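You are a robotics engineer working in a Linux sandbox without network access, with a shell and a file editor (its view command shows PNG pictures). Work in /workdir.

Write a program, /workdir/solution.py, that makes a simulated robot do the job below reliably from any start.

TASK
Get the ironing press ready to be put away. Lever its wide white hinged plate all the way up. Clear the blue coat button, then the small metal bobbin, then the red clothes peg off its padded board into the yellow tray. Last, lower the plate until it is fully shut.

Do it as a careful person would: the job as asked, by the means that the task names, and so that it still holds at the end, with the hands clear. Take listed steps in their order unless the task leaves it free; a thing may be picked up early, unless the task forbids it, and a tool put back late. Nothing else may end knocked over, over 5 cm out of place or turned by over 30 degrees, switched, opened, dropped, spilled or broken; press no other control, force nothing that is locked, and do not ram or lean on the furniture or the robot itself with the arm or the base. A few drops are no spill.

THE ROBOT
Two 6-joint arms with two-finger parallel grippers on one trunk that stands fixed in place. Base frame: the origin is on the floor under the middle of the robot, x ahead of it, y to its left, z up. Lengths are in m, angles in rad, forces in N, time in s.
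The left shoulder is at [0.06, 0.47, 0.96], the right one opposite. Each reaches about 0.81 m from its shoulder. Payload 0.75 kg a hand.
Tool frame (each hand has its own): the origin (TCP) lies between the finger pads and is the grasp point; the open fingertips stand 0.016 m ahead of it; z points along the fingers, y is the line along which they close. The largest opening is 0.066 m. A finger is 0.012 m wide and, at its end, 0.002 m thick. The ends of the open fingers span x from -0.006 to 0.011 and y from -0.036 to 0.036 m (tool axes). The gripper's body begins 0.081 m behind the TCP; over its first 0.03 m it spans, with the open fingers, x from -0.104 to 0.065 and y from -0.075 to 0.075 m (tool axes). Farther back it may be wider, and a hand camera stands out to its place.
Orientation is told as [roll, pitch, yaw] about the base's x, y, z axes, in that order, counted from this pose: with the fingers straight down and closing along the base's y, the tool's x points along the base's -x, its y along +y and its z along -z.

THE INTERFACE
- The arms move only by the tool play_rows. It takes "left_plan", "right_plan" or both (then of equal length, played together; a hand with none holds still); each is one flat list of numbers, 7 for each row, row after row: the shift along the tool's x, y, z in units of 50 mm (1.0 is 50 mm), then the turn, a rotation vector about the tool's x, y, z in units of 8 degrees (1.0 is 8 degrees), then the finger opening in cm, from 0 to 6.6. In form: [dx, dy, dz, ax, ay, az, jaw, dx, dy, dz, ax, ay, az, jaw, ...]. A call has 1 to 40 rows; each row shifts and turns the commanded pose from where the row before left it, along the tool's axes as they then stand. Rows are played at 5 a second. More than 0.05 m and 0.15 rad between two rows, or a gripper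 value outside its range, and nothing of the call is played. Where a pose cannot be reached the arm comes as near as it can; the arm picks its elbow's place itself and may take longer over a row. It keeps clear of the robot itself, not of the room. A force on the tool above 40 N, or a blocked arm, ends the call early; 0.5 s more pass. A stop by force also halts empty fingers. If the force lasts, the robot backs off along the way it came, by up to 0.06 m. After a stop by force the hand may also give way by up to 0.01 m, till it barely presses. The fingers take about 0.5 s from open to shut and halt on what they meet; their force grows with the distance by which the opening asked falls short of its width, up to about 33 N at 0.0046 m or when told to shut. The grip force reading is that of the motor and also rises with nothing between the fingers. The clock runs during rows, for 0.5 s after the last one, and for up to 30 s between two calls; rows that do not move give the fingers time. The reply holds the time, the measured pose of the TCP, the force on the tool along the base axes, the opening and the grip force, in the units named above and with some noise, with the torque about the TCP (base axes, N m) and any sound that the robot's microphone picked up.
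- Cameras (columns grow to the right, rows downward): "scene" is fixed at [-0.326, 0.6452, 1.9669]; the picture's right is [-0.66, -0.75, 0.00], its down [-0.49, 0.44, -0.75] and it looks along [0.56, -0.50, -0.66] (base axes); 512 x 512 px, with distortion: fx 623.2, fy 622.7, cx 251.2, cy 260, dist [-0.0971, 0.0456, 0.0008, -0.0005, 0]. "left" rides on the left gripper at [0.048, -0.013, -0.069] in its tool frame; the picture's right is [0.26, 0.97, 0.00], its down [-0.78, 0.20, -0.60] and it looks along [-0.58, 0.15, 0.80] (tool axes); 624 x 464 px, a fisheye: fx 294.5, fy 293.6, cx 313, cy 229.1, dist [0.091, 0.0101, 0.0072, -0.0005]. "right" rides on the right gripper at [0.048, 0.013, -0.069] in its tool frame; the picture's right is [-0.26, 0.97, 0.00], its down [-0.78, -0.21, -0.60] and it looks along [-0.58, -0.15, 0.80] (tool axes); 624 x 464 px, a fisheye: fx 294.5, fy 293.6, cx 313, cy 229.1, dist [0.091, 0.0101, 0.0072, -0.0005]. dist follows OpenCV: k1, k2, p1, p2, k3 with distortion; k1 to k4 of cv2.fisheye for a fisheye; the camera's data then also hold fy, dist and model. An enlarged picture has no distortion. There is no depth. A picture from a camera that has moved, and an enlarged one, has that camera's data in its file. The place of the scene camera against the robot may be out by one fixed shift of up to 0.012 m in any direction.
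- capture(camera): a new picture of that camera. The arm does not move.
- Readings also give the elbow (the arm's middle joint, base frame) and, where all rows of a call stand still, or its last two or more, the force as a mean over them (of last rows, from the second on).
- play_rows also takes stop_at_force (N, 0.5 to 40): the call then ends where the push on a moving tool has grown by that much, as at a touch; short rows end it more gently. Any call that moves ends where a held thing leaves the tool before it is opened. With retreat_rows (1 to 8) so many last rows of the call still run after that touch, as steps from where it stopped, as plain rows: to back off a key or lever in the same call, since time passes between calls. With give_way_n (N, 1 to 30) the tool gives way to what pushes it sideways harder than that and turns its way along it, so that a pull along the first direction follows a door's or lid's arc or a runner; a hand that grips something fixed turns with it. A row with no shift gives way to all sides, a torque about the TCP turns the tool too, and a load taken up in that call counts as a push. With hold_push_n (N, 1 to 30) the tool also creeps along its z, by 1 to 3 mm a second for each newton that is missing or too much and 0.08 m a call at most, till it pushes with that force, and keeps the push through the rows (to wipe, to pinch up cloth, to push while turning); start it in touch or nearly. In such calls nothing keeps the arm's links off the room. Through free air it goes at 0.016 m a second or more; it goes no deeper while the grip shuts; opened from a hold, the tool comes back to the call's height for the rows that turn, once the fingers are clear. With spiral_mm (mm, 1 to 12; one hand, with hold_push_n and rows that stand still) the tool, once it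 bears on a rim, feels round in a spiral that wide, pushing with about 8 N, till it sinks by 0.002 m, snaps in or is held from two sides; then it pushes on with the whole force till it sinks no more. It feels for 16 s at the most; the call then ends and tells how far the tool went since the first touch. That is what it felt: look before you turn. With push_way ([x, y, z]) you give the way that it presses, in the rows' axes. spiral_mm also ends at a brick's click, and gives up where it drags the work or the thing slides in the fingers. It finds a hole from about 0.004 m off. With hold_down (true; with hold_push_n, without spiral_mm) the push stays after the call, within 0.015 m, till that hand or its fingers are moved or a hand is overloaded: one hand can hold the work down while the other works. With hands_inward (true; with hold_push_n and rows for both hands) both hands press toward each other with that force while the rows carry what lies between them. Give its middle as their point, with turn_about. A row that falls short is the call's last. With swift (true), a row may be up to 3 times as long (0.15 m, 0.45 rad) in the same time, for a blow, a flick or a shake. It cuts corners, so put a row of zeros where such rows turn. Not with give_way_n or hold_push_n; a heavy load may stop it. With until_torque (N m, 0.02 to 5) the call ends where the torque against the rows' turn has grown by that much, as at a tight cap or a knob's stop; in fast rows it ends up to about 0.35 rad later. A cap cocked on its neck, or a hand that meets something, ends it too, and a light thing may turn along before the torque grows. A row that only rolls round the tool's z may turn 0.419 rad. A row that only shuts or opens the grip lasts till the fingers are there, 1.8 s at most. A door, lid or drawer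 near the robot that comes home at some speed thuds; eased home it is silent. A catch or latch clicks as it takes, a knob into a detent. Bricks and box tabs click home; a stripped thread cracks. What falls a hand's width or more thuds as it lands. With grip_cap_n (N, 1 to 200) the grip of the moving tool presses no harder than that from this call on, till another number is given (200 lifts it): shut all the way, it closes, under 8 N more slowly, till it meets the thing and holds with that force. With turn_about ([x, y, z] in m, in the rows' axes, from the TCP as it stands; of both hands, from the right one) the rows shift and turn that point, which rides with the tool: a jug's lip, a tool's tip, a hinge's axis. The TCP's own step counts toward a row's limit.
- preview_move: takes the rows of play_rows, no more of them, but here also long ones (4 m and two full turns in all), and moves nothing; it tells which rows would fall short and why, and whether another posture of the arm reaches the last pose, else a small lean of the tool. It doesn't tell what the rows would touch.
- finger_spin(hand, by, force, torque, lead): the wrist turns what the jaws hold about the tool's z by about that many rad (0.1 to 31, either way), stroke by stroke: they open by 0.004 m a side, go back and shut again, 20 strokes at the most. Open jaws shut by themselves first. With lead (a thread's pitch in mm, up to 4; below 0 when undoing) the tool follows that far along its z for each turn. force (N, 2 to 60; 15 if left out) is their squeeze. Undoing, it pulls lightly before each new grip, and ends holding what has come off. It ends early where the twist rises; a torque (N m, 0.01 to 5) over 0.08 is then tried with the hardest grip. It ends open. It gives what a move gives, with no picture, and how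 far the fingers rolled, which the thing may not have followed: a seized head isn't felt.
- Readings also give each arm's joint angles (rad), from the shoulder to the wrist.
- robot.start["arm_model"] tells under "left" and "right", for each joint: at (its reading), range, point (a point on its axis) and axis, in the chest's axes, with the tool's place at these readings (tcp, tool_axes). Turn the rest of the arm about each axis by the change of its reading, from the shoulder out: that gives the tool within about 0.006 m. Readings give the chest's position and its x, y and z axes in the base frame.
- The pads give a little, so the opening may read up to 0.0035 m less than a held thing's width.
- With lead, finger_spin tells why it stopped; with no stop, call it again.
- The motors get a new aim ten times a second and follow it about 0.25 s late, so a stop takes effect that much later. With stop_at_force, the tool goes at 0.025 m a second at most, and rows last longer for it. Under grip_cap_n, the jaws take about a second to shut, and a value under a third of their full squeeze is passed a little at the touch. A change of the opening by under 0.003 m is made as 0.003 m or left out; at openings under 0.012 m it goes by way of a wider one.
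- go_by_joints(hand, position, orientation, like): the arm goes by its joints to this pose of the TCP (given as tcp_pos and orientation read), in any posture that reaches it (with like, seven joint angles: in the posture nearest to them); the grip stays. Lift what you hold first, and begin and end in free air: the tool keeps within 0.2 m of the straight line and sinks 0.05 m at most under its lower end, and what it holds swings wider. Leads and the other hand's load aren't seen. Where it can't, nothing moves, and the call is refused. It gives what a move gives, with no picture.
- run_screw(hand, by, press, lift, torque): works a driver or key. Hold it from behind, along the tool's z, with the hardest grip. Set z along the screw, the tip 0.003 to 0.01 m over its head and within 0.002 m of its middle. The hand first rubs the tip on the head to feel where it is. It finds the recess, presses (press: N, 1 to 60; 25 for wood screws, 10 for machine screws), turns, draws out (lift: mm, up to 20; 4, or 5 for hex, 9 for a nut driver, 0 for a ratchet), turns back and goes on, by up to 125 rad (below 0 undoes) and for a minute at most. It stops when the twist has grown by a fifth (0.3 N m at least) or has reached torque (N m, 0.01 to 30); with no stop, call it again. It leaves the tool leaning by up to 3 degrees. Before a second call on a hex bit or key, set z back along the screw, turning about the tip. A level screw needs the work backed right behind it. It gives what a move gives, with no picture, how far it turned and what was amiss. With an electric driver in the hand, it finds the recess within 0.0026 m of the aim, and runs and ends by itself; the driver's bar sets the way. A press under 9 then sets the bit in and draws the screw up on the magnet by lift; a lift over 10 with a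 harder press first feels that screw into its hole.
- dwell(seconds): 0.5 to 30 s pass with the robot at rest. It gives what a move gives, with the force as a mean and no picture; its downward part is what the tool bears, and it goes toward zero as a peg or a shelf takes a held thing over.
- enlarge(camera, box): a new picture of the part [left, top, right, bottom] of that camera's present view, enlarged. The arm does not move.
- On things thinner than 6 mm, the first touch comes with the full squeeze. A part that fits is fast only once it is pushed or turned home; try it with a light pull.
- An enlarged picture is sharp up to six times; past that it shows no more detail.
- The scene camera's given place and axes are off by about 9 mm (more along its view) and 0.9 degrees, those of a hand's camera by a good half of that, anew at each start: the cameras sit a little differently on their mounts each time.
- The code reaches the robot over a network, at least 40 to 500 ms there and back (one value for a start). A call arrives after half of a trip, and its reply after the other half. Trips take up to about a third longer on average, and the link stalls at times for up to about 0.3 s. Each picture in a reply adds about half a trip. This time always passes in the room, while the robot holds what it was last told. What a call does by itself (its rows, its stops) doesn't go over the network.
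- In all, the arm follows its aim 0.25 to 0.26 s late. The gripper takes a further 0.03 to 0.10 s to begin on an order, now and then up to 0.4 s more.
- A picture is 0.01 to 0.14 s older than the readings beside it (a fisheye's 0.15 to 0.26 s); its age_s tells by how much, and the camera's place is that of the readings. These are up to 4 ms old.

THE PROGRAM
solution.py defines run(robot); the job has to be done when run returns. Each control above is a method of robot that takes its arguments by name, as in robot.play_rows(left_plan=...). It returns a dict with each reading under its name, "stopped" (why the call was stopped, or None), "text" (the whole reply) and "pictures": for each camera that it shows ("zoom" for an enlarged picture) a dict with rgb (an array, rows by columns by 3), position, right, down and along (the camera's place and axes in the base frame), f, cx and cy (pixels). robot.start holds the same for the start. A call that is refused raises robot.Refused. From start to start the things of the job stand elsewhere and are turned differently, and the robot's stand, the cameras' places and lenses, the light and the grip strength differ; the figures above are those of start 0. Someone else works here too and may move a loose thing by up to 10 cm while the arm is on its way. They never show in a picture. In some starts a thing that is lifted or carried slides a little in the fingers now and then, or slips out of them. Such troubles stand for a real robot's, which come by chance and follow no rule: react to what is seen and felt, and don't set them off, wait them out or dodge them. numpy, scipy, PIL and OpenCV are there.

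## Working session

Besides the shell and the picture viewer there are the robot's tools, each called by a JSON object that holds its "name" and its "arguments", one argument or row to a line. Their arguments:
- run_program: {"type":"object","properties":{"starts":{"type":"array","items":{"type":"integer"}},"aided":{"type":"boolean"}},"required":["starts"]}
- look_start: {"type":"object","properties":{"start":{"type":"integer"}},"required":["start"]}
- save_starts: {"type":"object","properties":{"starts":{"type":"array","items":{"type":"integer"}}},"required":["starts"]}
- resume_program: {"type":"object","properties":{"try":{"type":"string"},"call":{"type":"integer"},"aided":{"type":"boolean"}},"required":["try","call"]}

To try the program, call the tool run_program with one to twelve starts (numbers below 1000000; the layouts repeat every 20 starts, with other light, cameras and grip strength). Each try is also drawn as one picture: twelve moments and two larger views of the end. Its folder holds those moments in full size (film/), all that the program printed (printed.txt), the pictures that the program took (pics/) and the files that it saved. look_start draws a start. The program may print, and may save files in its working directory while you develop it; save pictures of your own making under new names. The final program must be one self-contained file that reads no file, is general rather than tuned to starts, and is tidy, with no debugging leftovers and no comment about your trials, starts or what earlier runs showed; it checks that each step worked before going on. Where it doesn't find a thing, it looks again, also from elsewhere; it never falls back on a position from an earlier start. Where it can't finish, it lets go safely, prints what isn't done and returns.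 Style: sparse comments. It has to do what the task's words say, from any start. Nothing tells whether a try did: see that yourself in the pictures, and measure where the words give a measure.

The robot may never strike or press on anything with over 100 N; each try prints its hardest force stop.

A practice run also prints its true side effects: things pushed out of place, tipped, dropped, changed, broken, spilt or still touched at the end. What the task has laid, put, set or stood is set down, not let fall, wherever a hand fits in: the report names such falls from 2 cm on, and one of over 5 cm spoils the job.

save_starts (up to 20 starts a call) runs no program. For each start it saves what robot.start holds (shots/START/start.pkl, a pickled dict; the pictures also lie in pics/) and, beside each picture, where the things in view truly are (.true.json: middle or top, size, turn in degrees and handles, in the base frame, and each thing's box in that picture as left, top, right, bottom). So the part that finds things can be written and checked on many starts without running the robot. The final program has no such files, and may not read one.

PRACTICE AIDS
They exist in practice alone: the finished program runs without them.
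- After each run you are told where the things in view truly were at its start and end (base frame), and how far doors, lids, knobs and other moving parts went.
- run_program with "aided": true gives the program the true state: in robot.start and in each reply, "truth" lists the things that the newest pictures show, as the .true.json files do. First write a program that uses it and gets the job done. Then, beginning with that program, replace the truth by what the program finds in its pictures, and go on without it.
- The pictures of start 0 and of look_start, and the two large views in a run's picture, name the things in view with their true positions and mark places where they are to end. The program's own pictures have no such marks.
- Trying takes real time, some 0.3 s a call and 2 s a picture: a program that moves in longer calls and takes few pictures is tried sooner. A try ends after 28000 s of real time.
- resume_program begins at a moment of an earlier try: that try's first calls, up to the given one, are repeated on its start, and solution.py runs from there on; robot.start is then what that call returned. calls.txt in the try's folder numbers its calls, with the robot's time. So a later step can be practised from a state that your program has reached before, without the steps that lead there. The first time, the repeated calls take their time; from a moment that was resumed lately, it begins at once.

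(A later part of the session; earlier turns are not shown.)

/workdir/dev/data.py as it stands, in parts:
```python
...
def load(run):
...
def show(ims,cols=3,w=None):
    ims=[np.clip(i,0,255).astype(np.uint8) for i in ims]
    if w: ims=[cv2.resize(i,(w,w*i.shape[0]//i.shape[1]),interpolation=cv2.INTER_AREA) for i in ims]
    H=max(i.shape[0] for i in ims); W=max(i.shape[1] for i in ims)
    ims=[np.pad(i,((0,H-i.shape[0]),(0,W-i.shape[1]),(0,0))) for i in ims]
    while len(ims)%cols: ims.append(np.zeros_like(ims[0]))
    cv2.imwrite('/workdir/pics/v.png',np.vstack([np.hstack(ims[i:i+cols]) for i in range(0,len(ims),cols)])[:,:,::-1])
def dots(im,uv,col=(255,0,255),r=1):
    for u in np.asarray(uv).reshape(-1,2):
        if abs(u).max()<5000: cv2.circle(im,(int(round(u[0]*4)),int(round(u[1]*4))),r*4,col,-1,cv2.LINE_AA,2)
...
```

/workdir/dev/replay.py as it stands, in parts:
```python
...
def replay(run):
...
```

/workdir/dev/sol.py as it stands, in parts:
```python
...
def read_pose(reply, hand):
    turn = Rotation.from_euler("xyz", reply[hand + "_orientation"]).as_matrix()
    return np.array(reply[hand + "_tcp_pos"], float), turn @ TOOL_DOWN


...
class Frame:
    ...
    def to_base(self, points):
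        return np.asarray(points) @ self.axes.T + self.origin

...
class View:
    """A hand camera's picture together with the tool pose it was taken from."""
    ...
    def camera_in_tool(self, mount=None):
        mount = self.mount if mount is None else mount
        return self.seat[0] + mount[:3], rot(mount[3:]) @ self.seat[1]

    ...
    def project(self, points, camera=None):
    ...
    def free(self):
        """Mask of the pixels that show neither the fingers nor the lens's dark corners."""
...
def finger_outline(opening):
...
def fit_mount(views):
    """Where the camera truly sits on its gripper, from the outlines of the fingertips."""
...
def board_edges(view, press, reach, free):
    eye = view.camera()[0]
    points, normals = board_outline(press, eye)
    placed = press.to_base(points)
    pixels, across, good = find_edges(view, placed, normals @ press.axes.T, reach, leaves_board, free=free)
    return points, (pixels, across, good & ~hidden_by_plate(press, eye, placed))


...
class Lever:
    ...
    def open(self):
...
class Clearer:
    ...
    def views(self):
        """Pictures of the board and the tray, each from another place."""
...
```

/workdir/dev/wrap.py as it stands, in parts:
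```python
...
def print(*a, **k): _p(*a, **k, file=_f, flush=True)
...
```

```bash
cd /workdir/dev; cat > t73.py <<'E'
import sys, numpy as np, replay
np.set_printoptions(precision=1, suppress=True, linewidth=200)
run=sys.argv[1]; o=replay.replay(run)
for k,v in o['views'].items():
    if v['hand']!='left': continue
    e=v['error']; print(k, 'read',v['pose'][0]*1000,'err',e[:3]*1000,np.degrees(e[3:]),'mount',v['mount'][:3]*1000,np.degrees(v['mount'][3:]))
    if isinstance(k,int) and k>int(sys.argv[2]): break
E
python t73.py 042_start78 130; echo; python t73.py 042_start87 60
```

```text
left read [ 300.3  470.6 1158. ] err [0. 0. 0.] [0. 0. 0.] mount [0. 0. 0.] [0. 0. 0.]
2 read [ 246.8  197.1 1196.1] err [-6.4  4.7 -3.5] [0.1 1.6 4.8] mount [ 6.2 -5.7  2.4] [-0.   0.1  0.1]
12 read [ 246.8  197.1 1196.1] err [-6.4  4.7 -3.5] [0.1 1.6 4.8] mount [ 6.2 -5.7  2.4] [-0.   0.1  0.1]
23 read [ 246.8  197.1 1196.1] err [-23.8   6.4   6.1] [-0.4  0.1  5.3] mount [ 6.2 -5.7  2.4] [-0.   0.1  0.1]
25 read [ 246.8  197.1 1196.1] err [-23.8   6.4   6. ] [-0.4  0.1  5.3] mount [ 6.2 -5.7  2.4] [-0.   0.1  0.1]
27 read [ 246.8  197.1 1196.1] err [-23.8   6.4   6. ] [-0.4  0.1  5.3] mount [ 6.2 -5.7  2.4] [-0.   0.1  0.1]
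29 read [ 246.8  197.1 1196.1] err [-23.8   6.4   6. ] [-0.4  0.1  5.3] mount [ 6.2 -5.7  2.4] [-0.   0.1  0.1]
31 read [ 246.8  197.1 1196.1] err [-23.8   6.4   6. ] [-0.4  0.1  5.3] mount [ 6.2 -5.7  2.4] [-0.   0.1  0.1]
33 read [ 246.8  197.1 1196.1] err [-23.8   6.4   6. ] [-0.4  0.1  5.3] mount [ 6.2 -5.7  2.4] [-0.   0.1  0.1]
39 read [ 246.8  197.1 1196.1] err [-23.6   6.7   6.6] [-0.3  0.1  5.4] mount [ 6.2 -5.7  2.4] [-0.   0.1  0.1]
42 read [ 294.3  180.6 1036.8] err [-21.1   1.7  22.3] [0.2 1.1 5.2] mount [ 6.2 -5.7  2.4] [-0.   0.1  0.1]
45 read [493.1 -10.5 906.5] err [-22.8  -2.1  24.2] [0.5 0.9 5.1] mount [ 6.2 -5.7  2.4] [-0.   0.1  0.1]
52 read [ 285.   189.6 1016.5] err [-20.4   1.4  22. ] [0.4 1.4 4.9] mount [ 6.2 -5.7  2.4] [-0.   0.1  0.1]
54 read [347.4  65.5 996. ] err [-16.1   3.3  14.8] [0.2 0.8 4.9] mount [ 6.2 -5.7  2.4] [-0.   0.1  0.1]
56 read [ 318.1  244.3 1007.1] err [-17.8   8.5  12.2] [ 0.3 -0.1  5.1] mount [ 6.2 -5.7  2.4] [-0.   0.1  0.1]
61 read [449.5 -43.4 918.1] err [-16.2   9.6  14. ] [-0.2  0.4  4.4] mount [ 6.2 -5.7  2.4] [-0.   0.1  0.1]
69 read [ 280.8  180.5 1030.9] err [-17.1   4.3  12.4] [0.1 0.3 5.1] mount [ 6.2 -5.7  2.4] [-0.   0.1  0.1]
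71 read [342.7  62.5 998.8] err [-14.7   4.9  12.5] [0.  0.7 4.9] mount [ 6.2 -5.7  2.4] [-0.   0.1  0.1]
73 read [ 316.1  240.8 1010.5] err [-16.7   8.9  11.7] [ 0.5 -0.1  5.1] mount [ 6.2 -5.7  2.4] [-0.   0.1  0.1]
78 read [447.4 -40.8 912.6] err [-14.1  11.3   3.2] [-0.7 -1.   5.1] mount [ 6.2 -5.7  2.4] [-0.   0.1  0.1]
82 read [450.5 -41.6 903.3] err [-13.8  11.2   3.1] [-0.8 -1.   5.1] mount [ 6.2 -5.7  2.4] [-0.   0.1  0.1]
88 read [436.6 -36.6 903.1] err [-13.8  10.9   3.2] [-0.7 -1.   5.1] mount [ 6.2 -5.7  2.4] [-0.   0.1  0.1]
93 read [366.  186.1 858.2] err [-13.8   9.    2.5] [-0.9 -1.2  5. ] mount [ 6.2 -5.7  2.4] [-0.   0.1  0.1]
95 read [372.5 156.3 855.3] err [-13.6   9.    2.6] [-0.8 -1.1  5. ] mount [ 6.2 -5.7  2.4] [-0.   0.1  0.1]
97 read [360.  135.9 859. ] err [-13.5   8.8   2.6] [-0.8 -1.2  5. ] mount [ 6.2 -5.7  2.4] [-0.   0.1  0.1]
99 read [365.4 129.9 861.4] err [-13.6   8.9   2.6] [-0.8 -1.1  5. ] mount [ 6.2 -5.7  2.4] [-0.   0.1  0.1]
101 read [358.3 149.2 856.2] err [-13.6   8.8   2.6] [-0.8 -1.1  5. ] mount [ 6.2 -5.7  2.4] [-0.   0.1  0.1]
103 read [373.9 132.6 859.9] err [-13.8   9.1   2.7] [-0.9 -1.1  5. ] mount [ 6.2 -5.7  2.4] [-0.   0.1  0.1]
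115 read [ 278.4  174.5 1042.5] err [-14.8   6.6   3.4] [-0.3 -0.6  5.3] mount [ 6.2 -5.7  2.4] [-0.   0.1  0.1]
118 read [487.9 -32.8 927.7] err [-12.7   9.7   2.2] [-0.7 -0.6  5.1] mount [ 6.2 -5.7  2.4] [-0.   0.1  0.1]
124 read [488.1 -37.5 903.8] err [-12.5   9.5   2.3] [-0.8 -0.6  5.1] mount [ 6.2 -5.7  2.4] [-0.   0.1  0.1]
130 read [481.8 -35.6 903.8] err [-12.4   9.4   2.2] [-0.8 -0.6  5.1] mount [ 6.2 -5.7  2.4] [-0.   0.1  0.1]
135 read [367.2 189.2 863.8] err [-12.3   6.9   1.8] [-1.  -0.9  4.9] mount [ 6.2 -5.7  2.4] [-0.   0.1  0.1]

left read [ 300.5  470.6 1157.6] err [0. 0. 0.] [0. 0. 0.] mount [0. 0. 0.] [0. 0. 0.]
2 read [ 247.   196.6 1196.3] err [-9.3  6.4 -0.3] [ 1.4  0.9 -0.8] mount [-8.4 -0.   7.6] [ 0.   0.1 -0. ]
12 read [ 247.   196.6 1196.3] err [-9.3  6.4 -0.3] [ 1.4  0.9 -0.8] mount [-8.4 -0.   7.6] [ 0.   0.1 -0. ]
23 read [ 247.   196.6 1196.3] err [ 23.7   4.3 -15.4] [ 2.2  4.  -1.7] mount [-8.4 -0.   7.6] [ 0.   0.1 -0. ]
25 read [ 247.   196.6 1196.3] err [ 23.8   4.4 -15.3] [ 2.1  3.9 -1.7] mount [-8.4 -0.   7.6] [ 0.   0.1 -0. ]
27 read [ 247.   196.6 1196.3] err [ 23.8   4.4 -15.3] [ 2.1  3.9 -1.7] mount [-8.4 -0.   7.6] [ 0.   0.1 -0. ]
29 read [ 247.   196.6 1196.3] err [ 23.8   4.4 -15.3] [ 2.1  3.9 -1.7] mount [-8.4 -0.   7.6] [ 0.   0.1 -0. ]
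31 read [ 247.   196.6 1196.3] err [ 23.8   4.4 -15.3] [ 2.1  3.9 -1.7] mount [-8.4 -0.   7.6] [ 0.   0.1 -0. ]
37 read [ 247.   196.6 1196.3] err [ 24.    4.8 -15.3] [ 2.2  4.  -1.7] mount [-8.4 -0.   7.6] [ 0.   0.1 -0. ]
40 read [ 274.1  216.9 1053. ] err [24.3  2.6 -8.8] [ 2.9  3.8 -2.3] mount [-8.4 -0.   7.6] [ 0.   0.1 -0. ]
45 read [453.2  16.2 929.6] err [23.7  1.5 -7.6] [ 3.4  3.2 -3.3] mount [-8.4 -0.   7.6] [ 0.   0.1 -0. ]
48 read [ 268.   219.5 1048.1] err [24.5  1.7 -5.7] [ 2.9  4.1 -2.4] mount [-8.4 -0.   7.6] [ 0.   0.1 -0. ]
51 read [494.1 -31.3 934. ] err [ 30.1   2.3 -11.8] [ 1.8  3.4 -4.5] mount [-8.4 -0.   7.6] [ 0.   0.1 -0. ]
57 read [507.4 -31.7 909.4] err [ 30.5   2.4 -11.3] [ 1.8  3.3 -4.5] mount [-8.4 -0.   7.6] [ 0.   0.1 -0. ]
63 read [502.5 -29.2 909.9] err [ 30.6   2.6 -11.7] [ 1.7  3.3 -4.6] mount [-8.4 -0.   7.6] [ 0.   0.1 -0. ]
```

```bash
cd /workdir; cat src/f_job.py src/z_run.py
```

```text
GRIP_ASIDE, GRIP_DEPTH = -0.065, 0.004
BAR_WIDTH_AT_TCP, FINGER_TAPER = 0.0155, 0.21
ELBOW_STEP, SLACK = 0.0025, np.array([0.02, 0.015, 0.02, 0.12, 0.12, 0.12])
SWINGS = np.linspace(-0.2, 1.2, 15)


def stand_back(arm, height=1.2, inward=35 * DEG):
    y, lean = (0.2, 30) if arm.side > 0 else (-0.25, 35)
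    arm.jaw = OPEN
    arm.go((np.array([0.25, y, height]), leaning(-arm.side * inward, lean * DEG)))


class Lever:
    """Moves the plate by its bar with one arm, while the other arm's camera watches."""

    def __init__(self, arm, watcher, press):
        self.arm, self.watcher, self.press = arm, watcher, press
        self.push, self.swing, self.tipped = 12.0, 0.0, 0.0

    def look(self, expected, calibrate=True):
        view, self.press.angle = self.watcher.view(), expected
        if calibrate and expected > 30 * DEG:
            self.watcher.calibrate(view, self.press)
        angle = plate_angle([view], self.press, expected - 9 * DEG, expected + 9 * DEG)
        self.tipped = tipping(view, self.press)
        print('   look: expected %.1f seen %s true %s tipped %.2f score %.2f' % (expected / DEG, angle and round(angle / DEG, 1), self.arm.robot.truth.get('ironing press plate', {}).get('now'), self.tipped / DEG, plate_angle.score.max()))  #dbg
        self.press.angle = expected if angle is None else angle
        return angle is not None

    def handle_pose(self, angle, swing, depth=GRIP_DEPTH):
        """The tool on the bar. As swing grows, the wrist comes round towards the shoulder."""
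        turn = rot(Y * (42 - 47 * swing) * DEG) @ rot(Z * (37 * swing - 10) * DEG)
        axes = self.press.axes @ turn @ np.array([-Y, -Z, X]).T
        return self.press.from_plate(BAR + GRIP_ASIDE * Y, angle) + depth * axes[:, 2], axes

    def stretch(self, angle, swing):
        return np.linalg.norm(self.arm.to_wrist(self.handle_pose(angle, swing)))

    def swing_for(self, angle, stretch):
        return np.interp(-stretch, [-self.stretch(angle, swing) for swing in SWINGS], SWINGS)

    def bar_depth(self):
        """The fingers taper, so their opening tells how deep the bar lies between them."""
        return (BAR_WIDTH_AT_TCP - self.arm.width) / FINGER_TAPER

    def held_bar(self):
        tcp, axes = self.arm.pose
        return tcp - np.clip(self.bar_depth(), -0.01, 0.025) * axes[:, 2]

    def report(self, tag):  #dbg
        print(tag, 'held %.1f true %s' % (self.press.angle_at(self.held_bar()) / DEG, self.arm.robot.truth.get('ironing press plate', {}).get('now')), 'F', np.round(self.arm.force).astype(int), 'w', self.arm.width, '%.2f' % self.arm.angles[2], 'bz', self.arm.robot.truth.get('coat button', {}).get('centre', [0] * 3)[2])  #dbg
  #dbg
    def take_handle(self, stretch):
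        """Grip the bar; tell whether that worked."""
        arm, angle = self.arm, self.press.angle
        self.swing = self.swing_for(angle, stretch)
        axes = self.handle_pose(angle, self.swing)[1]
        clear = -0.009 * (axes[:, 1] @ self.press.axes @ rot(Y * angle) @ X) * axes[:, 1]
        arm.jaw, depth = 0.056, GRIP_DEPTH
        arm.go(shifted(self.handle_pose(angle, self.swing, -0.075), clear))
        if 10 * DEG < angle < 40 * DEG:
            arm.calibrate(arm.view(), self.press)
        for _ in range(5):
            if not arm.go(shifted(self.handle_pose(angle, self.swing, depth), clear), step=0.015, within=0.005):
                return False
            arm.set_jaw(0.0, grip_cap_n=15)
            self.report('grip %.2f' % self.swing)  #dbg
            if 0.008 < arm.width < 0.02 and abs(self.bar_depth() - GRIP_DEPTH) < 0.007:
                break
            depth += 0.012 if arm.width < 0.008 else -0.012 if arm.width > 0.02 else GRIP_DEPTH - self.bar_depth()
            arm.set_jaw(0.045)
        else:
            return False
        arm.set_jaw(0.0, grip_cap_n=26)
        self.look(angle)
        print('   shift', (self.press.from_plate(BAR, self.press.angle) - self.held_bar()) * 1000)  #dbg
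        for way in self.press.axes.T[[0, 2]]:
            arm.feel(way, way @ (self.press.from_plate(BAR, self.press.angle) - self.held_bar()), 0.001)
        return True

    def lift(self):
        """Lift with the elbow bending all the way, so that its friction takes from the force reading.

        The last degrees go in small, watched steps: at its stop the plate stalls or begins to tip the press.
        Tell whether it got there.
        """
        arm, angle, swing = self.arm, self.press.angle, self.swing
        push, aside, seen, arrived = 0.0, 0.0, None, False
        for _ in range(30):
            goal = angle + np.clip(PLATE_TRAVEL + 0.4 * DEG - (seen or angle), 0.8 * DEG, 3 * DEG) if push else angle
            stretch = self.stretch(angle, swing) - ELBOW_STEP * (0.4 if seen and goal - angle < DEG else 1)
            further = self.swing_for(goal, stretch)
            if further > 1.0 and angle < PLATE_TRAVEL - 4 * DEG:
                break
            offset = np.clip(difference(arm.pose, self.handle_pose(angle, swing)), -SLACK, SLACK)
            rows = line([angle, swing, push], [goal, min(further, 1.1), push or self.push], 6)[1:]
            done = arm.push([nudged(self.handle_pose(a, s), offset) for a, s, _ in rows],
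                            [p * self.press.tangent(a) + aside * self.press.axes[:, 1] for a, _, p in rows])
            before, angle = angle, self.press.angle_at(self.held_bar())
            self.report('goal %.1f push %.1f sw %.2f' % (goal / DEG, rows[-1, 2], further))  #dbg
            if angle > PLATE_TRAVEL - 12 * DEG:
                was, seen = seen, self.look(seen or angle, seen is None) and self.press.angle
                still = was and seen and seen - was < 0.25 * DEG
                stalled = self.tipped > 0.25 * DEG or (still and push > self.push + 0.8)
                arrived = seen > PLATE_TRAVEL + (-1.5 if stalled else 1.7 if done else -0.3) * DEG
            too_far = angle > PLATE_TRAVEL + 4 * DEG or (seen and self.tipped > DEG)
            if arrived or too_far or not done or arm.width < 0.006:
                break
            if angle - before > 2 * DEG:
                self.push = push
            push = min(rows[-1, 2] + 1.5 * (goal - angle) / DEG, 32.0)
            swing = min(self.swing_for(angle, stretch), 1.1)
            aside = np.clip(aside + 0.4 * (arm.force @ self.press.axes[:, 1] - 20), 0, 8)
        arm.push([arm.pose], [0.3 * self.push * self.press.tangent(angle)])
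        self.report('relaxed')  #dbg
        self.press.angle = min(seen or angle, PLATE_TRAVEL)
        return arrived

    def leave_handle(self, way):
        """Let go with the finger that could move the plate back the farther from the bar."""
        arm = self.arm
        arm.set_jaw(max(arm.jaw, 0.024))
        tcp, axes = arm.pose
        arm.jaw = 0.05
        beside = tcp - way * 0.011 * axes[:, 1] - 0.01 * axes[:, 2]
        arm.go((beside, axes), step=0.005)
        arm.go((beside - 0.065 * axes[:, 2], axes), step=0.015)
        self.report('left')  #dbg
        stand_back(arm)

    def work(self, stretch, stroke, way):
        """Take the bar, make a stroke and let go, come what may; tell whether the stroke got to its end."""
        gripped = False
        try:
            gripped = self.take_handle(stretch)
            return gripped and stroke()
        finally:
            self.leave_handle(way if gripped else 0)

    def open(self):
        for attempt in range(6):
            arrived = self.work(min(0.546, self.stretch(PLATE_TRAVEL, 1.0) + 0.06), self.lift, 1)
            top = self.press.angle
            enough = top - 1 * DEG if arrived else PLATE_TRAVEL + (1.5 if attempt < 3 else -0.5) * DEG
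            if self.look(top) and self.press.angle > enough:
                self.press.angle = min(self.press.angle, PLATE_TRAVEL)
                return
        raise Trouble("the plate would not go all the way up")

    def lower(self):
        """Lower the plate and press it onto the board; tell whether it came to rest there."""
        arm, start, done = self.arm, self.press.angle, True
        way = line([start, self.swing], [3 * DEG, 0.25], int(start / DEG) + 8)[1:]
        for part in np.array_split(way, len(way) // 24 + 1):
            done = done and arm.play([arm.as_read(self.handle_pose(*point))[0] for point in part])
            self.report('down')  #dbg
        angle, push, rests = self.press.angle_at(self.held_bar()), 2.0, False
        for _ in range(16 if done else 0):
            offset = np.clip(difference(arm.pose, self.handle_pose(angle, 0.25)), -SLACK, SLACK)
            angles = np.linspace(angle, angle - 1 * DEG, 5)[1:]
            done = arm.push([nudged(self.handle_pose(a, 0.25), offset) for a in angles],
                            [-push * self.press.tangent(a) for a in angles])
            before, angle = angle, self.press.angle_at(self.held_bar())
            self.report('press %d' % push)  #dbg
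            stalled = before - angle < 0.25 * DEG
            rests = not done or (stalled and push >= (max(self.push - 11, 5.0) if angle < 1.5 * DEG else 16.0))
            if rests:
                break
            push += 3.0 if stalled else 0.0
        arm.push([arm.pose], [-2 * self.press.tangent(angle)])
        self.report('relaxed')  #dbg
        self.press.angle = max(angle, 0.0)
        return rests

    def shut(self):
        for _ in range(3):
            rests = self.work(max(0.51, self.stretch(self.press.angle, SWINGS[-1]) + 0.005), self.lower, -1)
            felt = self.press.angle
            self.look(felt)
            if rests and (felt + self.press.angle) / 2 < 1.5 * DEG:
                return
        raise Trouble("the plate would not shut fully")


def survey(robot, arms):
    """Find the press and how far it is open, and calibrate both arms on it."""
    firsts = [arm.view(robot.start["pictures"][arm.hand]) for arm in arms]
    for height, inward in ((1.2, 35), (1.26, 35), (1.26, 22), (1.15, 35), (1.2, 48)):
        views = []
        for arm, first in zip(arms, firsts):
            stand_back(arm, height, inward * DEG)
            views.append(arm.view())
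            arm.mount = views[-1].mount = fit_mount([first, views[-1]])
        press = search_press(views)
        if press is None:
            continue
        press.angle = plate_angle(views, press, -3 * DEG, PLATE_TRAVEL + 5 * DEG)
        print('press', press.origin * 1000, '%.1f' % (press.yaw / DEG), press.angle and '%.1f' % (press.angle / DEG), arms[0].mount[:3] * 1000)  #dbg
        if press.angle is not None:
            for arm, view in zip(arms, views):
                arm.calibrate(view, press)
            return press
    raise Trouble("the press was not found")


def run(robot):
    arms = left, right = Arm(robot, "left"), Arm(robot, "right")
    to_do = ["raise the plate"] + ["put the %s into the tray" % kind.name for kind in LOOSE] + ["shut the plate"]
    try:
        press = survey(robot, arms)
        lever, clearer = Lever(right, left, press), Clearer(arms, press)
        lever.open()
        to_do.pop(0)
        for kind in LOOSE:
            clearer.stow(kind)
            to_do.pop(0)
        clearer.confirm()
        for arm in arms:
            stand_back(arm)
        lever.shut()
        print("Done: the button, the bobbin and the peg are in the tray, and the press is shut.")
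    except (Trouble, robot.Refused) as trouble:
        print("Stopped because %s. Not done: %s." % (trouble, "; ".join(to_do)))
```

```bash
cd /workdir/dev; sed -n 20,40p data.py; cat > t74.py <<'E'
import sys, numpy as np, replay, cv2
from data import *
run=sys.argv[1]; V,press,o=replay.views(run); ims=[]
for k in map(int,sys.argv[2:]):
    v=V[k]; im=cv2.resize(v.rgb,None,fx=1.25,fy=1.25,interpolation=cv2.INTER_CUBIC).clip(0,255).astype(np.uint8).copy()
    pts,(pix,ac,good)=board_edges(v,press,8,v.free()); ex=v.project(press.to_base(pts))
    for e,p,g in zip(ex,pix,good):
        cv2.circle(im,tuple(np.round(e*1.25).astype(int).tolist()),1,(255,0,0),-1)
        if g: cv2.circle(im,tuple(np.round(p*1.25).astype(int).tolist()),1,(0,255,0),-1)
    r=((ex-pix)*ac).sum(1)
    print(k,[(int(good[s].sum()),np.round(r[s][good[s]],1).tolist()[::3]) for s in np.split(np.arange(180),[60,100,140])])
    ims.append(im)
cv2.imwrite('/workdir/pics/v.png',np.vstack([np.hstack(ims[i:i+2]) for i in range(0,len(ims),2)])[...,::-1])
E
python t74.py 042_start78 23 42 54 56
```

```text
    if w: ims=[cv2.resize(i,(w,w*i.shape[0]//i.shape[1]),interpolation=cv2.INTER_AREA) for i in ims]
    H=max(i.shape[0] for i in ims); W=max(i.shape[1] for i in ims)
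    ims=[np.pad(i,((0,H-i.shape[0]),(0,W-i.shape[1]),(0,0))) for i in ims]
    while len(ims)%cols: ims.append(np.zeros_like(ims[0]))
    cv2.imwrite('/workdir/pics/v.png',np.vstack([np.hstack(ims[i:i+cols]) for i in range(0,len(ims),cols)])[:,:,::-1])
def dots(im,uv,col=(255,0,255),r=1):
    for u in np.asarray(uv).reshape(-1,2):
        if abs(u).max()<5000: cv2.circle(im,(int(round(u[0]*4)),int(round(u[1]*4))),r*4,col,-1,cv2.LINE_AA,2)
S7=[1,2,3,5,7,8,10,11,14,16,18,19]
23 [(58, [1.0, 0.3, 0.3, 0.2, 0.4, 0.1, 0.1, 0.3, -0.2, 0.1, 0.4, 0.2, 0.5, 0.3, 0.3, 0.9, 0.4, 0.4, 0.4, 0.3]), (40, [-0.1, -0.3, -0.2, -0.3, -0.3, -0.1, -0.1, -0.4, -0.4, -0.5, -0.5, -0.1, -0.3, -0.3]), (4, [1.1, 0.8]), (30, [-5.1, -0.0, -0.4, -0.0, -0.4, -2.8, 0.0, 0.0, -0.1, -0.2])]
42 [(21, [6.6, 0.4, -0.0, -0.7, 4.2, -0.3, 0.1]), (11, [-0.1, -0.0, 0.1, 0.2]), (0, []), (27, [2.4, -2.0, 1.1, 0.2, 0.9, -1.3, -0.2, -0.1, -1.0])]
54 [(54, [-0.7, 0.1, -0.0, -0.4, 0.1, 0.0, 1.2, -0.3, 0.3, 1.1, 0.2, 0.8, 0.3, -1.9, -0.3, -0.4, -0.2, 0.1]), (24, [-0.4, -0.1, 0.1, 0.2, -0.3, 0.2, -0.0, 0.1]), (0, []), (14, [0.7, -2.4, -2.6, -1.9, -0.4])]
56 [(18, [-0.1, 5.7, -2.6, 3.3, -0.2, 0.1]), (13, [0.1, 0.1, 0.0, 0.1, 0.1]), (5, [0.9, 0.2]), (15, [-1.8, -0.6, -0.3, -1.0, -1.8])]
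```

View /workdir/pics/v.png

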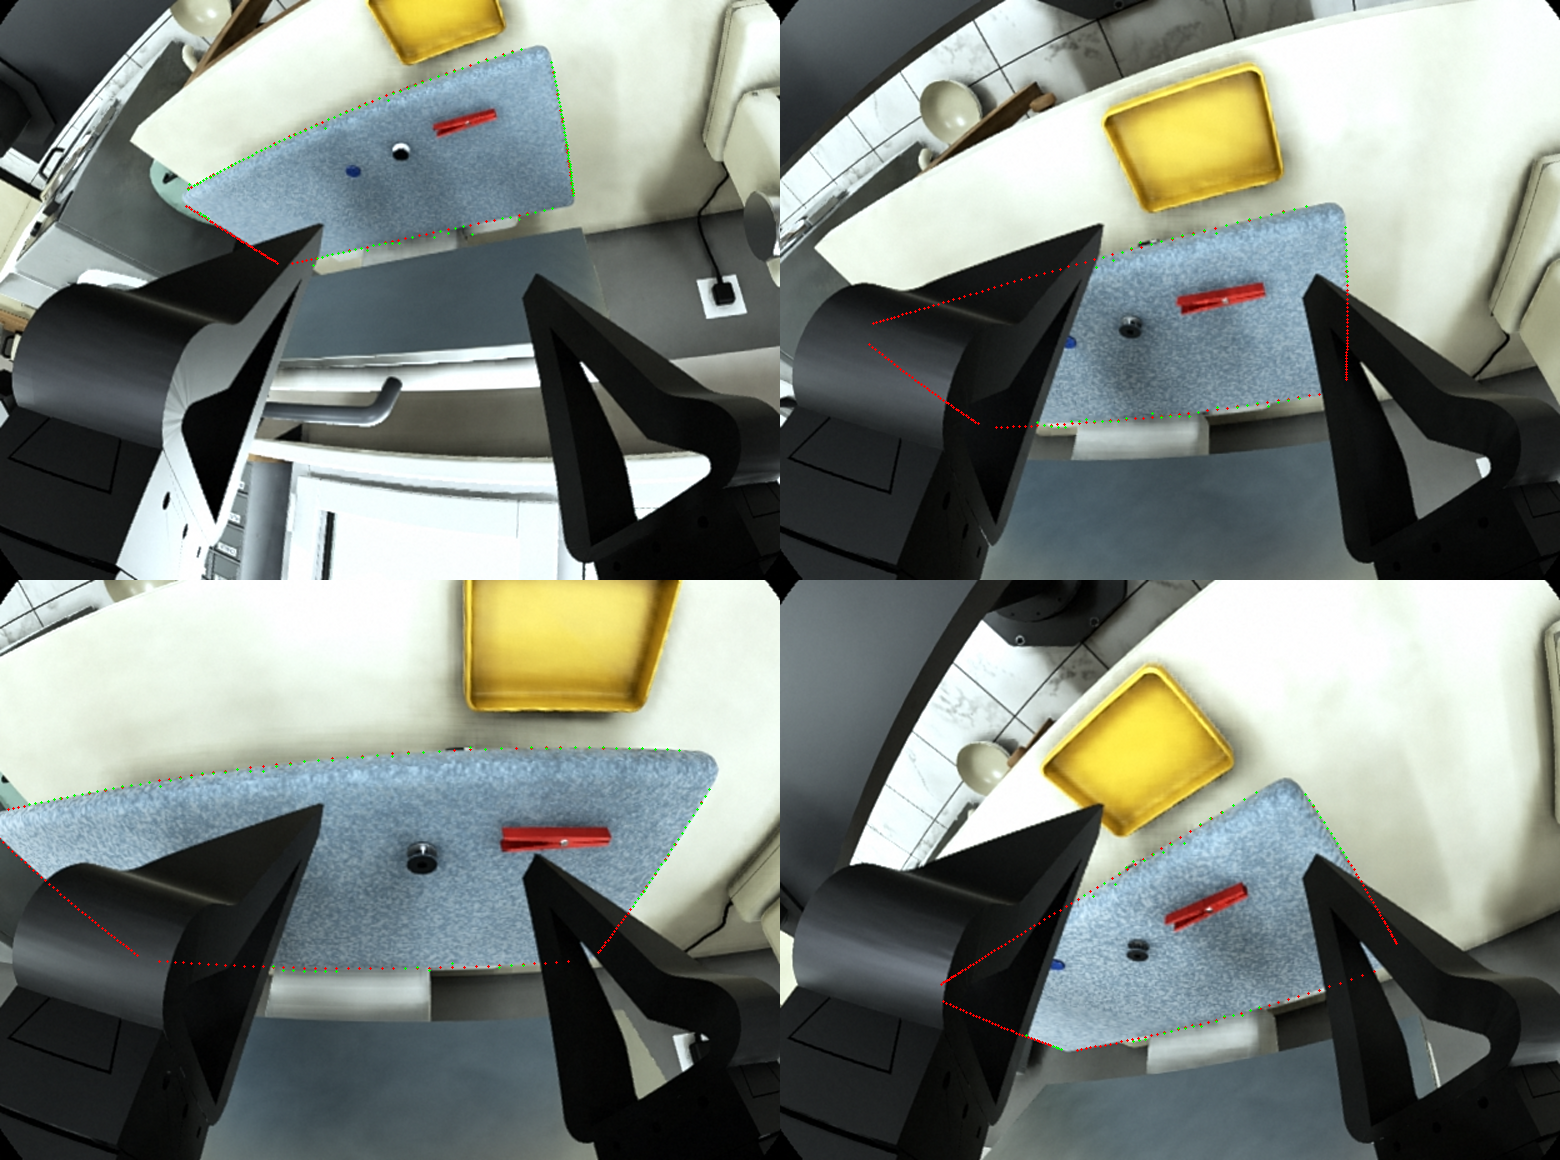

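```bash
cd /workdir/dev; cat > t75.py <<'E'
import sys, numpy as np, replay, cv2
from data import *
run=sys.argv[1]; V,press,o=replay.views(run); ims=[]
for k,box in ((23,(230,120,480,240)),(42,(190,280,440,400)),(54,(200,260,450,380)),(115,(190,280,440,400))):
    v=V[k]; s=3; im=cv2.resize(v.rgb[box[1]:box[3],box[0]:box[2]],None,fx=s,fy=s,interpolation=cv2.INTER_CUBIC).clip(0,255).astype(np.uint8).copy()
    pts,(pix,ac,good)=board_edges(v,press,8,v.free()); ex=v.project(press.to_base(pts))
    for e,p,g in zip(ex,pix,good):
        cv2.circle(im,tuple(np.round((e-box[:2]+.5)*s-.5).astype(int).tolist()),1,(255,0,0),-1)
        if g: cv2.circle(im,tuple(np.round((p-box[:2]+.5)*s-.5).astype(int).tolist()),2,(0,255,0),1)
    ims.append(im)
cv2.imwrite('/workdir/pics/v.png',np.vstack([np.hstack(ims[i:i+2]) for i in range(0,len(ims),2)])[...,::-1])
print(V[42].picture['f'],V[42].picture['fy'],V[42].picture['dist'],V[42].seat[0]*1000, V[42].opening)
E
python t75.py 042_start78
```

```text
294.5 293.6 [ 0.1  0.   0.  -0. ] [ 42.5 -12.1 -64. ] 0.0659
```

View /workdir/pics/v.png

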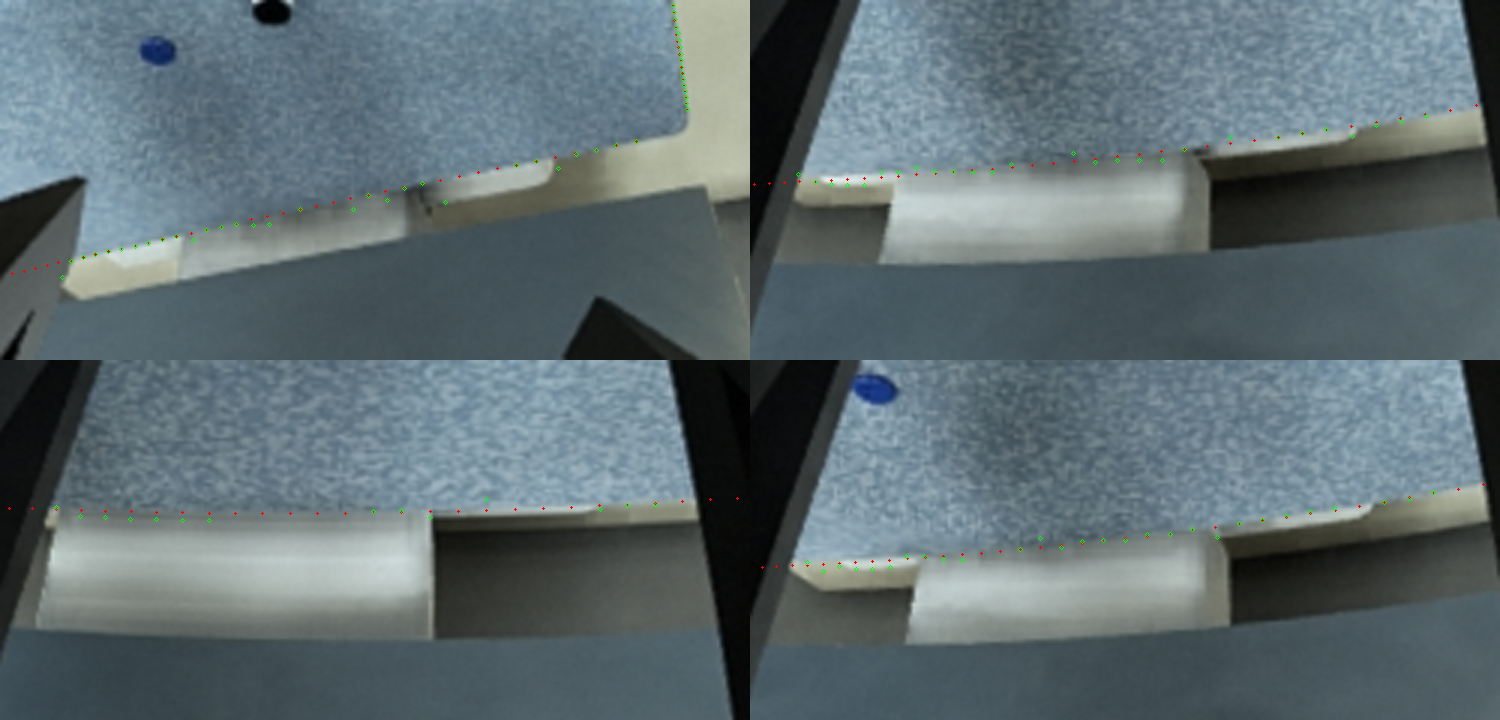

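```bash
cd /workdir/dev; cat > t76.py <<'E'
import sys, glob, numpy as np, cv2, pickle
from data import *
for d in sorted(glob.glob('/workdir/runs/0[234]*_start*')):
    run=d.split('/')[-1]
    if not os.path.exists(d+'/rec005.pkl'): continue
    V={}; last=None
    for f in sorted(glob.glob(d+'/rec*.pkl'))[:6]:
        n,kw,r=pickle.load(open(f,'rb'))
        if 'left_tcp_pos' in r: last=r
        if n=='start':
            for h in ('left','right'): V.setdefault(h,[]).append(View(r['pictures'][h],read_pose(last,h),last[h+'_width'],np.zeros(6),np.zeros(6)))
        elif n=='capture':
            h=kw['camera']; V[h].append(View(r['pictures'][h],read_pose(last,h),last[h+'_width'],np.zeros(6),np.zeros(6)))
    if len(V['left'])<2 or len(V['right'])<2: continue
    out=[]
    for h in V:
        m=fit_mount(V[h][:2]); out+=[h,V[h][0].seat[0]*1000,(V[h][0].seat[0]+m[:3])*1000]
    print(run,*out)
E
python t76.py | sort -t t -k3 -n | awk '{k=substr($1,5)} !(k in s){s[k]=1; print}'
```

```text
021_start2 left [ 48.2 -11.8 -70.4] [ 42.1  -9.  -64.6] right [ 48.7  13.3 -69.2] [ 45.   13.9 -71.3]
021_start5 left [ 48.1 -13.5 -70.4] [ 48.7  -8.3 -66.9] right [ 47.7  11.6 -69.3] [ 48.2  13.9 -70.6]
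021_start8 left [ 48.8 -12.7 -70.7] [ 52.  -14.2 -70.9] right [ 48.3  12.1 -69.2] [ 47.1  17.9 -74.4]
021_start14 left [ 48.  -11.5 -70.6] [ 45.3  -9.7 -66.2] right [ 48.9  13.6 -69.5] [ 49.7  10.8 -74.4]
022_start24 left [ 47.5 -13.4 -69.9] [ 50.1 -11.7 -74.8] right [ 46.9  12.  -69.4] [ 44.4  11.  -69.5]
022_start26 left [ 46.9 -12.3 -70.2] [ 43.3 -16.6 -75.3] right [ 47.3  13.8 -69.7] [ 37.9  10.9 -61.1]
022_start29 left [ 46.6 -12.2 -70.5] [ 50.5 -11.  -68.6] right [ 47.5  13.8 -69.1] [ 45.   11.5 -66.6]
022_start32 left [ 48.9 -12.5 -70.3] [ 43.1 -14.9 -68.6] right [ 48.5  12.1 -69.4] [ 49.4  19.5 -63.1]
022_start33 left [ 48.7 -12.3 -70. ] [ 48.4 -11.1 -75.3] right [ 48.7  12.2 -69.2] [ 48.3  10.3 -71.6]
022_start36 left [ 46.8 -13.3 -70.6] [ 47.6  -8.5 -70.2] right [ 46.7  12.5 -69.5] [ 40.2   8.3 -60.4]
030_start41 left [ 48.7 -12.5 -70.3] [ 44.9 -13.9 -71.4] right [ 48.4  12.5 -69.1] [ 52.6  13.  -68.3]
031_start42 left [ 48.5 -12.5 -70.4] [ 50.3 -16.3 -72.9] right [ 48.4  11.9 -69.2] [ 40.6  14.6 -66.8]
030_start43 left [ 47.  -11.9 -70.4] [ 40.5  -9.9 -71. ] right [ 47.6  13.3 -69.1] [ 47.4  11.6 -74.3]
024_start45 left [ 47.9 -13.5 -70.3] [ 47.5 -14.5 -74.6] right [ 47.4  12.  -69.2] [ 52.8  11.2 -73.2]
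027_start47 left [ 48.8 -12.  -70.5] [ 46.5  -9.7 -69.6] right [ 48.5  12.6 -69.2] [ 53.9   9.4 -78.2]
026_start48 left [ 48.7 -13.2 -70.4] [ 43.3 -15.5 -71.6] right [ 48.3  11.9 -69.2] [ 49.1  15.6 -67.7]
031_start49 left [ 46.9 -11.7 -70.9] [ 51.6 -15.6 -76.4] right [ 47.3  13.8 -69.3] [ 48.3  12.3 -78.4]
026_start50 left [ 48.8 -12.1 -70.7] [ 43.  -11.9 -62.1] right [ 49.1  12.7 -69.4] [ 45.5  15.3 -64.6]
027_start51 left [ 47.1 -13.6 -70.6] [ 49.1 -11.8 -75.7] right [ 46.8  12.4 -69.6] [ 45.4  18.7 -72.7]
028_start52 left [ 47.4 -13.4 -70.5] [ 37.5 -11.4 -61.1] right [ 46.8  12.1 -69. ] [ 45.7  16.4 -66.6]
030_start54 left [ 46.9 -12.5 -70.5] [ 41.5 -14.7 -66.2] right [ 46.8  13.7 -69.1] [ 43.4  13.4 -69.2]
033_start57 left [ 46.4 -12.5 -70.7] [ 47.9 -16.  -66. ] right [ 47.2  13.5 -69.4] [ 45.4  11.3 -72.2]
033_start58 left [ 48.2 -12.  -70.5] [ 43.9 -10.  -71.9] right [ 48.3  13.  -69.1] [ 49.3  13.9 -71.8]
033_start65 left [ 47.4 -11.9 -70.4] [ 43.4  -9.1 -73.3] right [ 48.   13.7 -69.3] [ 45.2  14.1 -68.2]
039_start73 left [ 47.  -12.4 -70.7] [ 43.3 -14.6 -73.1] right [ 47.4  13.2 -69.6] [ 48.6   6.4 -74.1]
042_start78 left [ 43.  -12.3 -64.7] [ 49.2 -18.1 -62.3] right [ 46.6  12.5 -69.4] [ 43.7  12.5 -68.7]
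042_start81 left [ 48.9 -11.9 -70.6] [ 46.2 -10.2 -66.8] right [ 49.7  12.4 -68.4] [ 49.4  12.2 -65.8]
042_start87 left [ 48.4 -12.2 -70.4] [ 40.  -12.2 -62.8] right [ 48.6  12.4 -69.2] [ 42.4   8.  -63.2]
```

```bash
cd /workdir/dev; cat > t77.py <<'E'
import sys, glob, numpy as np, cv2, pickle, json
from data import *
np.set_printoptions(precision=3)
ims=[]
for run in sys.argv[1:]:
    V=load(run); a,b=V['left'],V[2]
    m=fit_mount([a,b])
    print(run,'seat',a.seat[0]*1000,b.seat[0]*1000,'axes',a.seat[1].T.ravel(), a.focal,a.centre, 'age',b.picture.get('age_s'))
    for v in (a,b):
        box=(200,130,500,300); s=2.5
        im=cv2.resize(v.rgb[box[1]:box[3],box[0]:box[2]],None,fx=s,fy=s,interpolation=cv2.INTER_CUBIC).clip(0,255).astype(np.uint8).copy()
        pts,_=finger_outline(v.opening)
        dots(im,(v.project(pts,v.camera_in_tool(m))-box[:2]+.5)*s-.5); dots(im,(v.project(pts,v.camera_in_tool(0*m))-box[:2]+.5)*s-.5,(0,255,255))
        ims.append(im)
show(ims,2)
E
python t77.py 042_start78 042_start87
```

```text
042_start78 seat [ 43.009 -12.315 -64.716] [ 41.661 -12.211 -63.785] axes [ 0.255  0.967  0.    -0.775  0.205 -0.597 -0.578  0.152  0.802] [294.5 293.6] [313.  229.1] age 0.167
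042_start87 seat [ 48.394 -12.2   -70.363] [ 48.082 -12.944 -70.248] axes [ 0.255  0.967  0.    -0.775  0.204 -0.598 -0.578  0.152  0.802] [294.5 293.6] [313.  229.1] age 0.173
```

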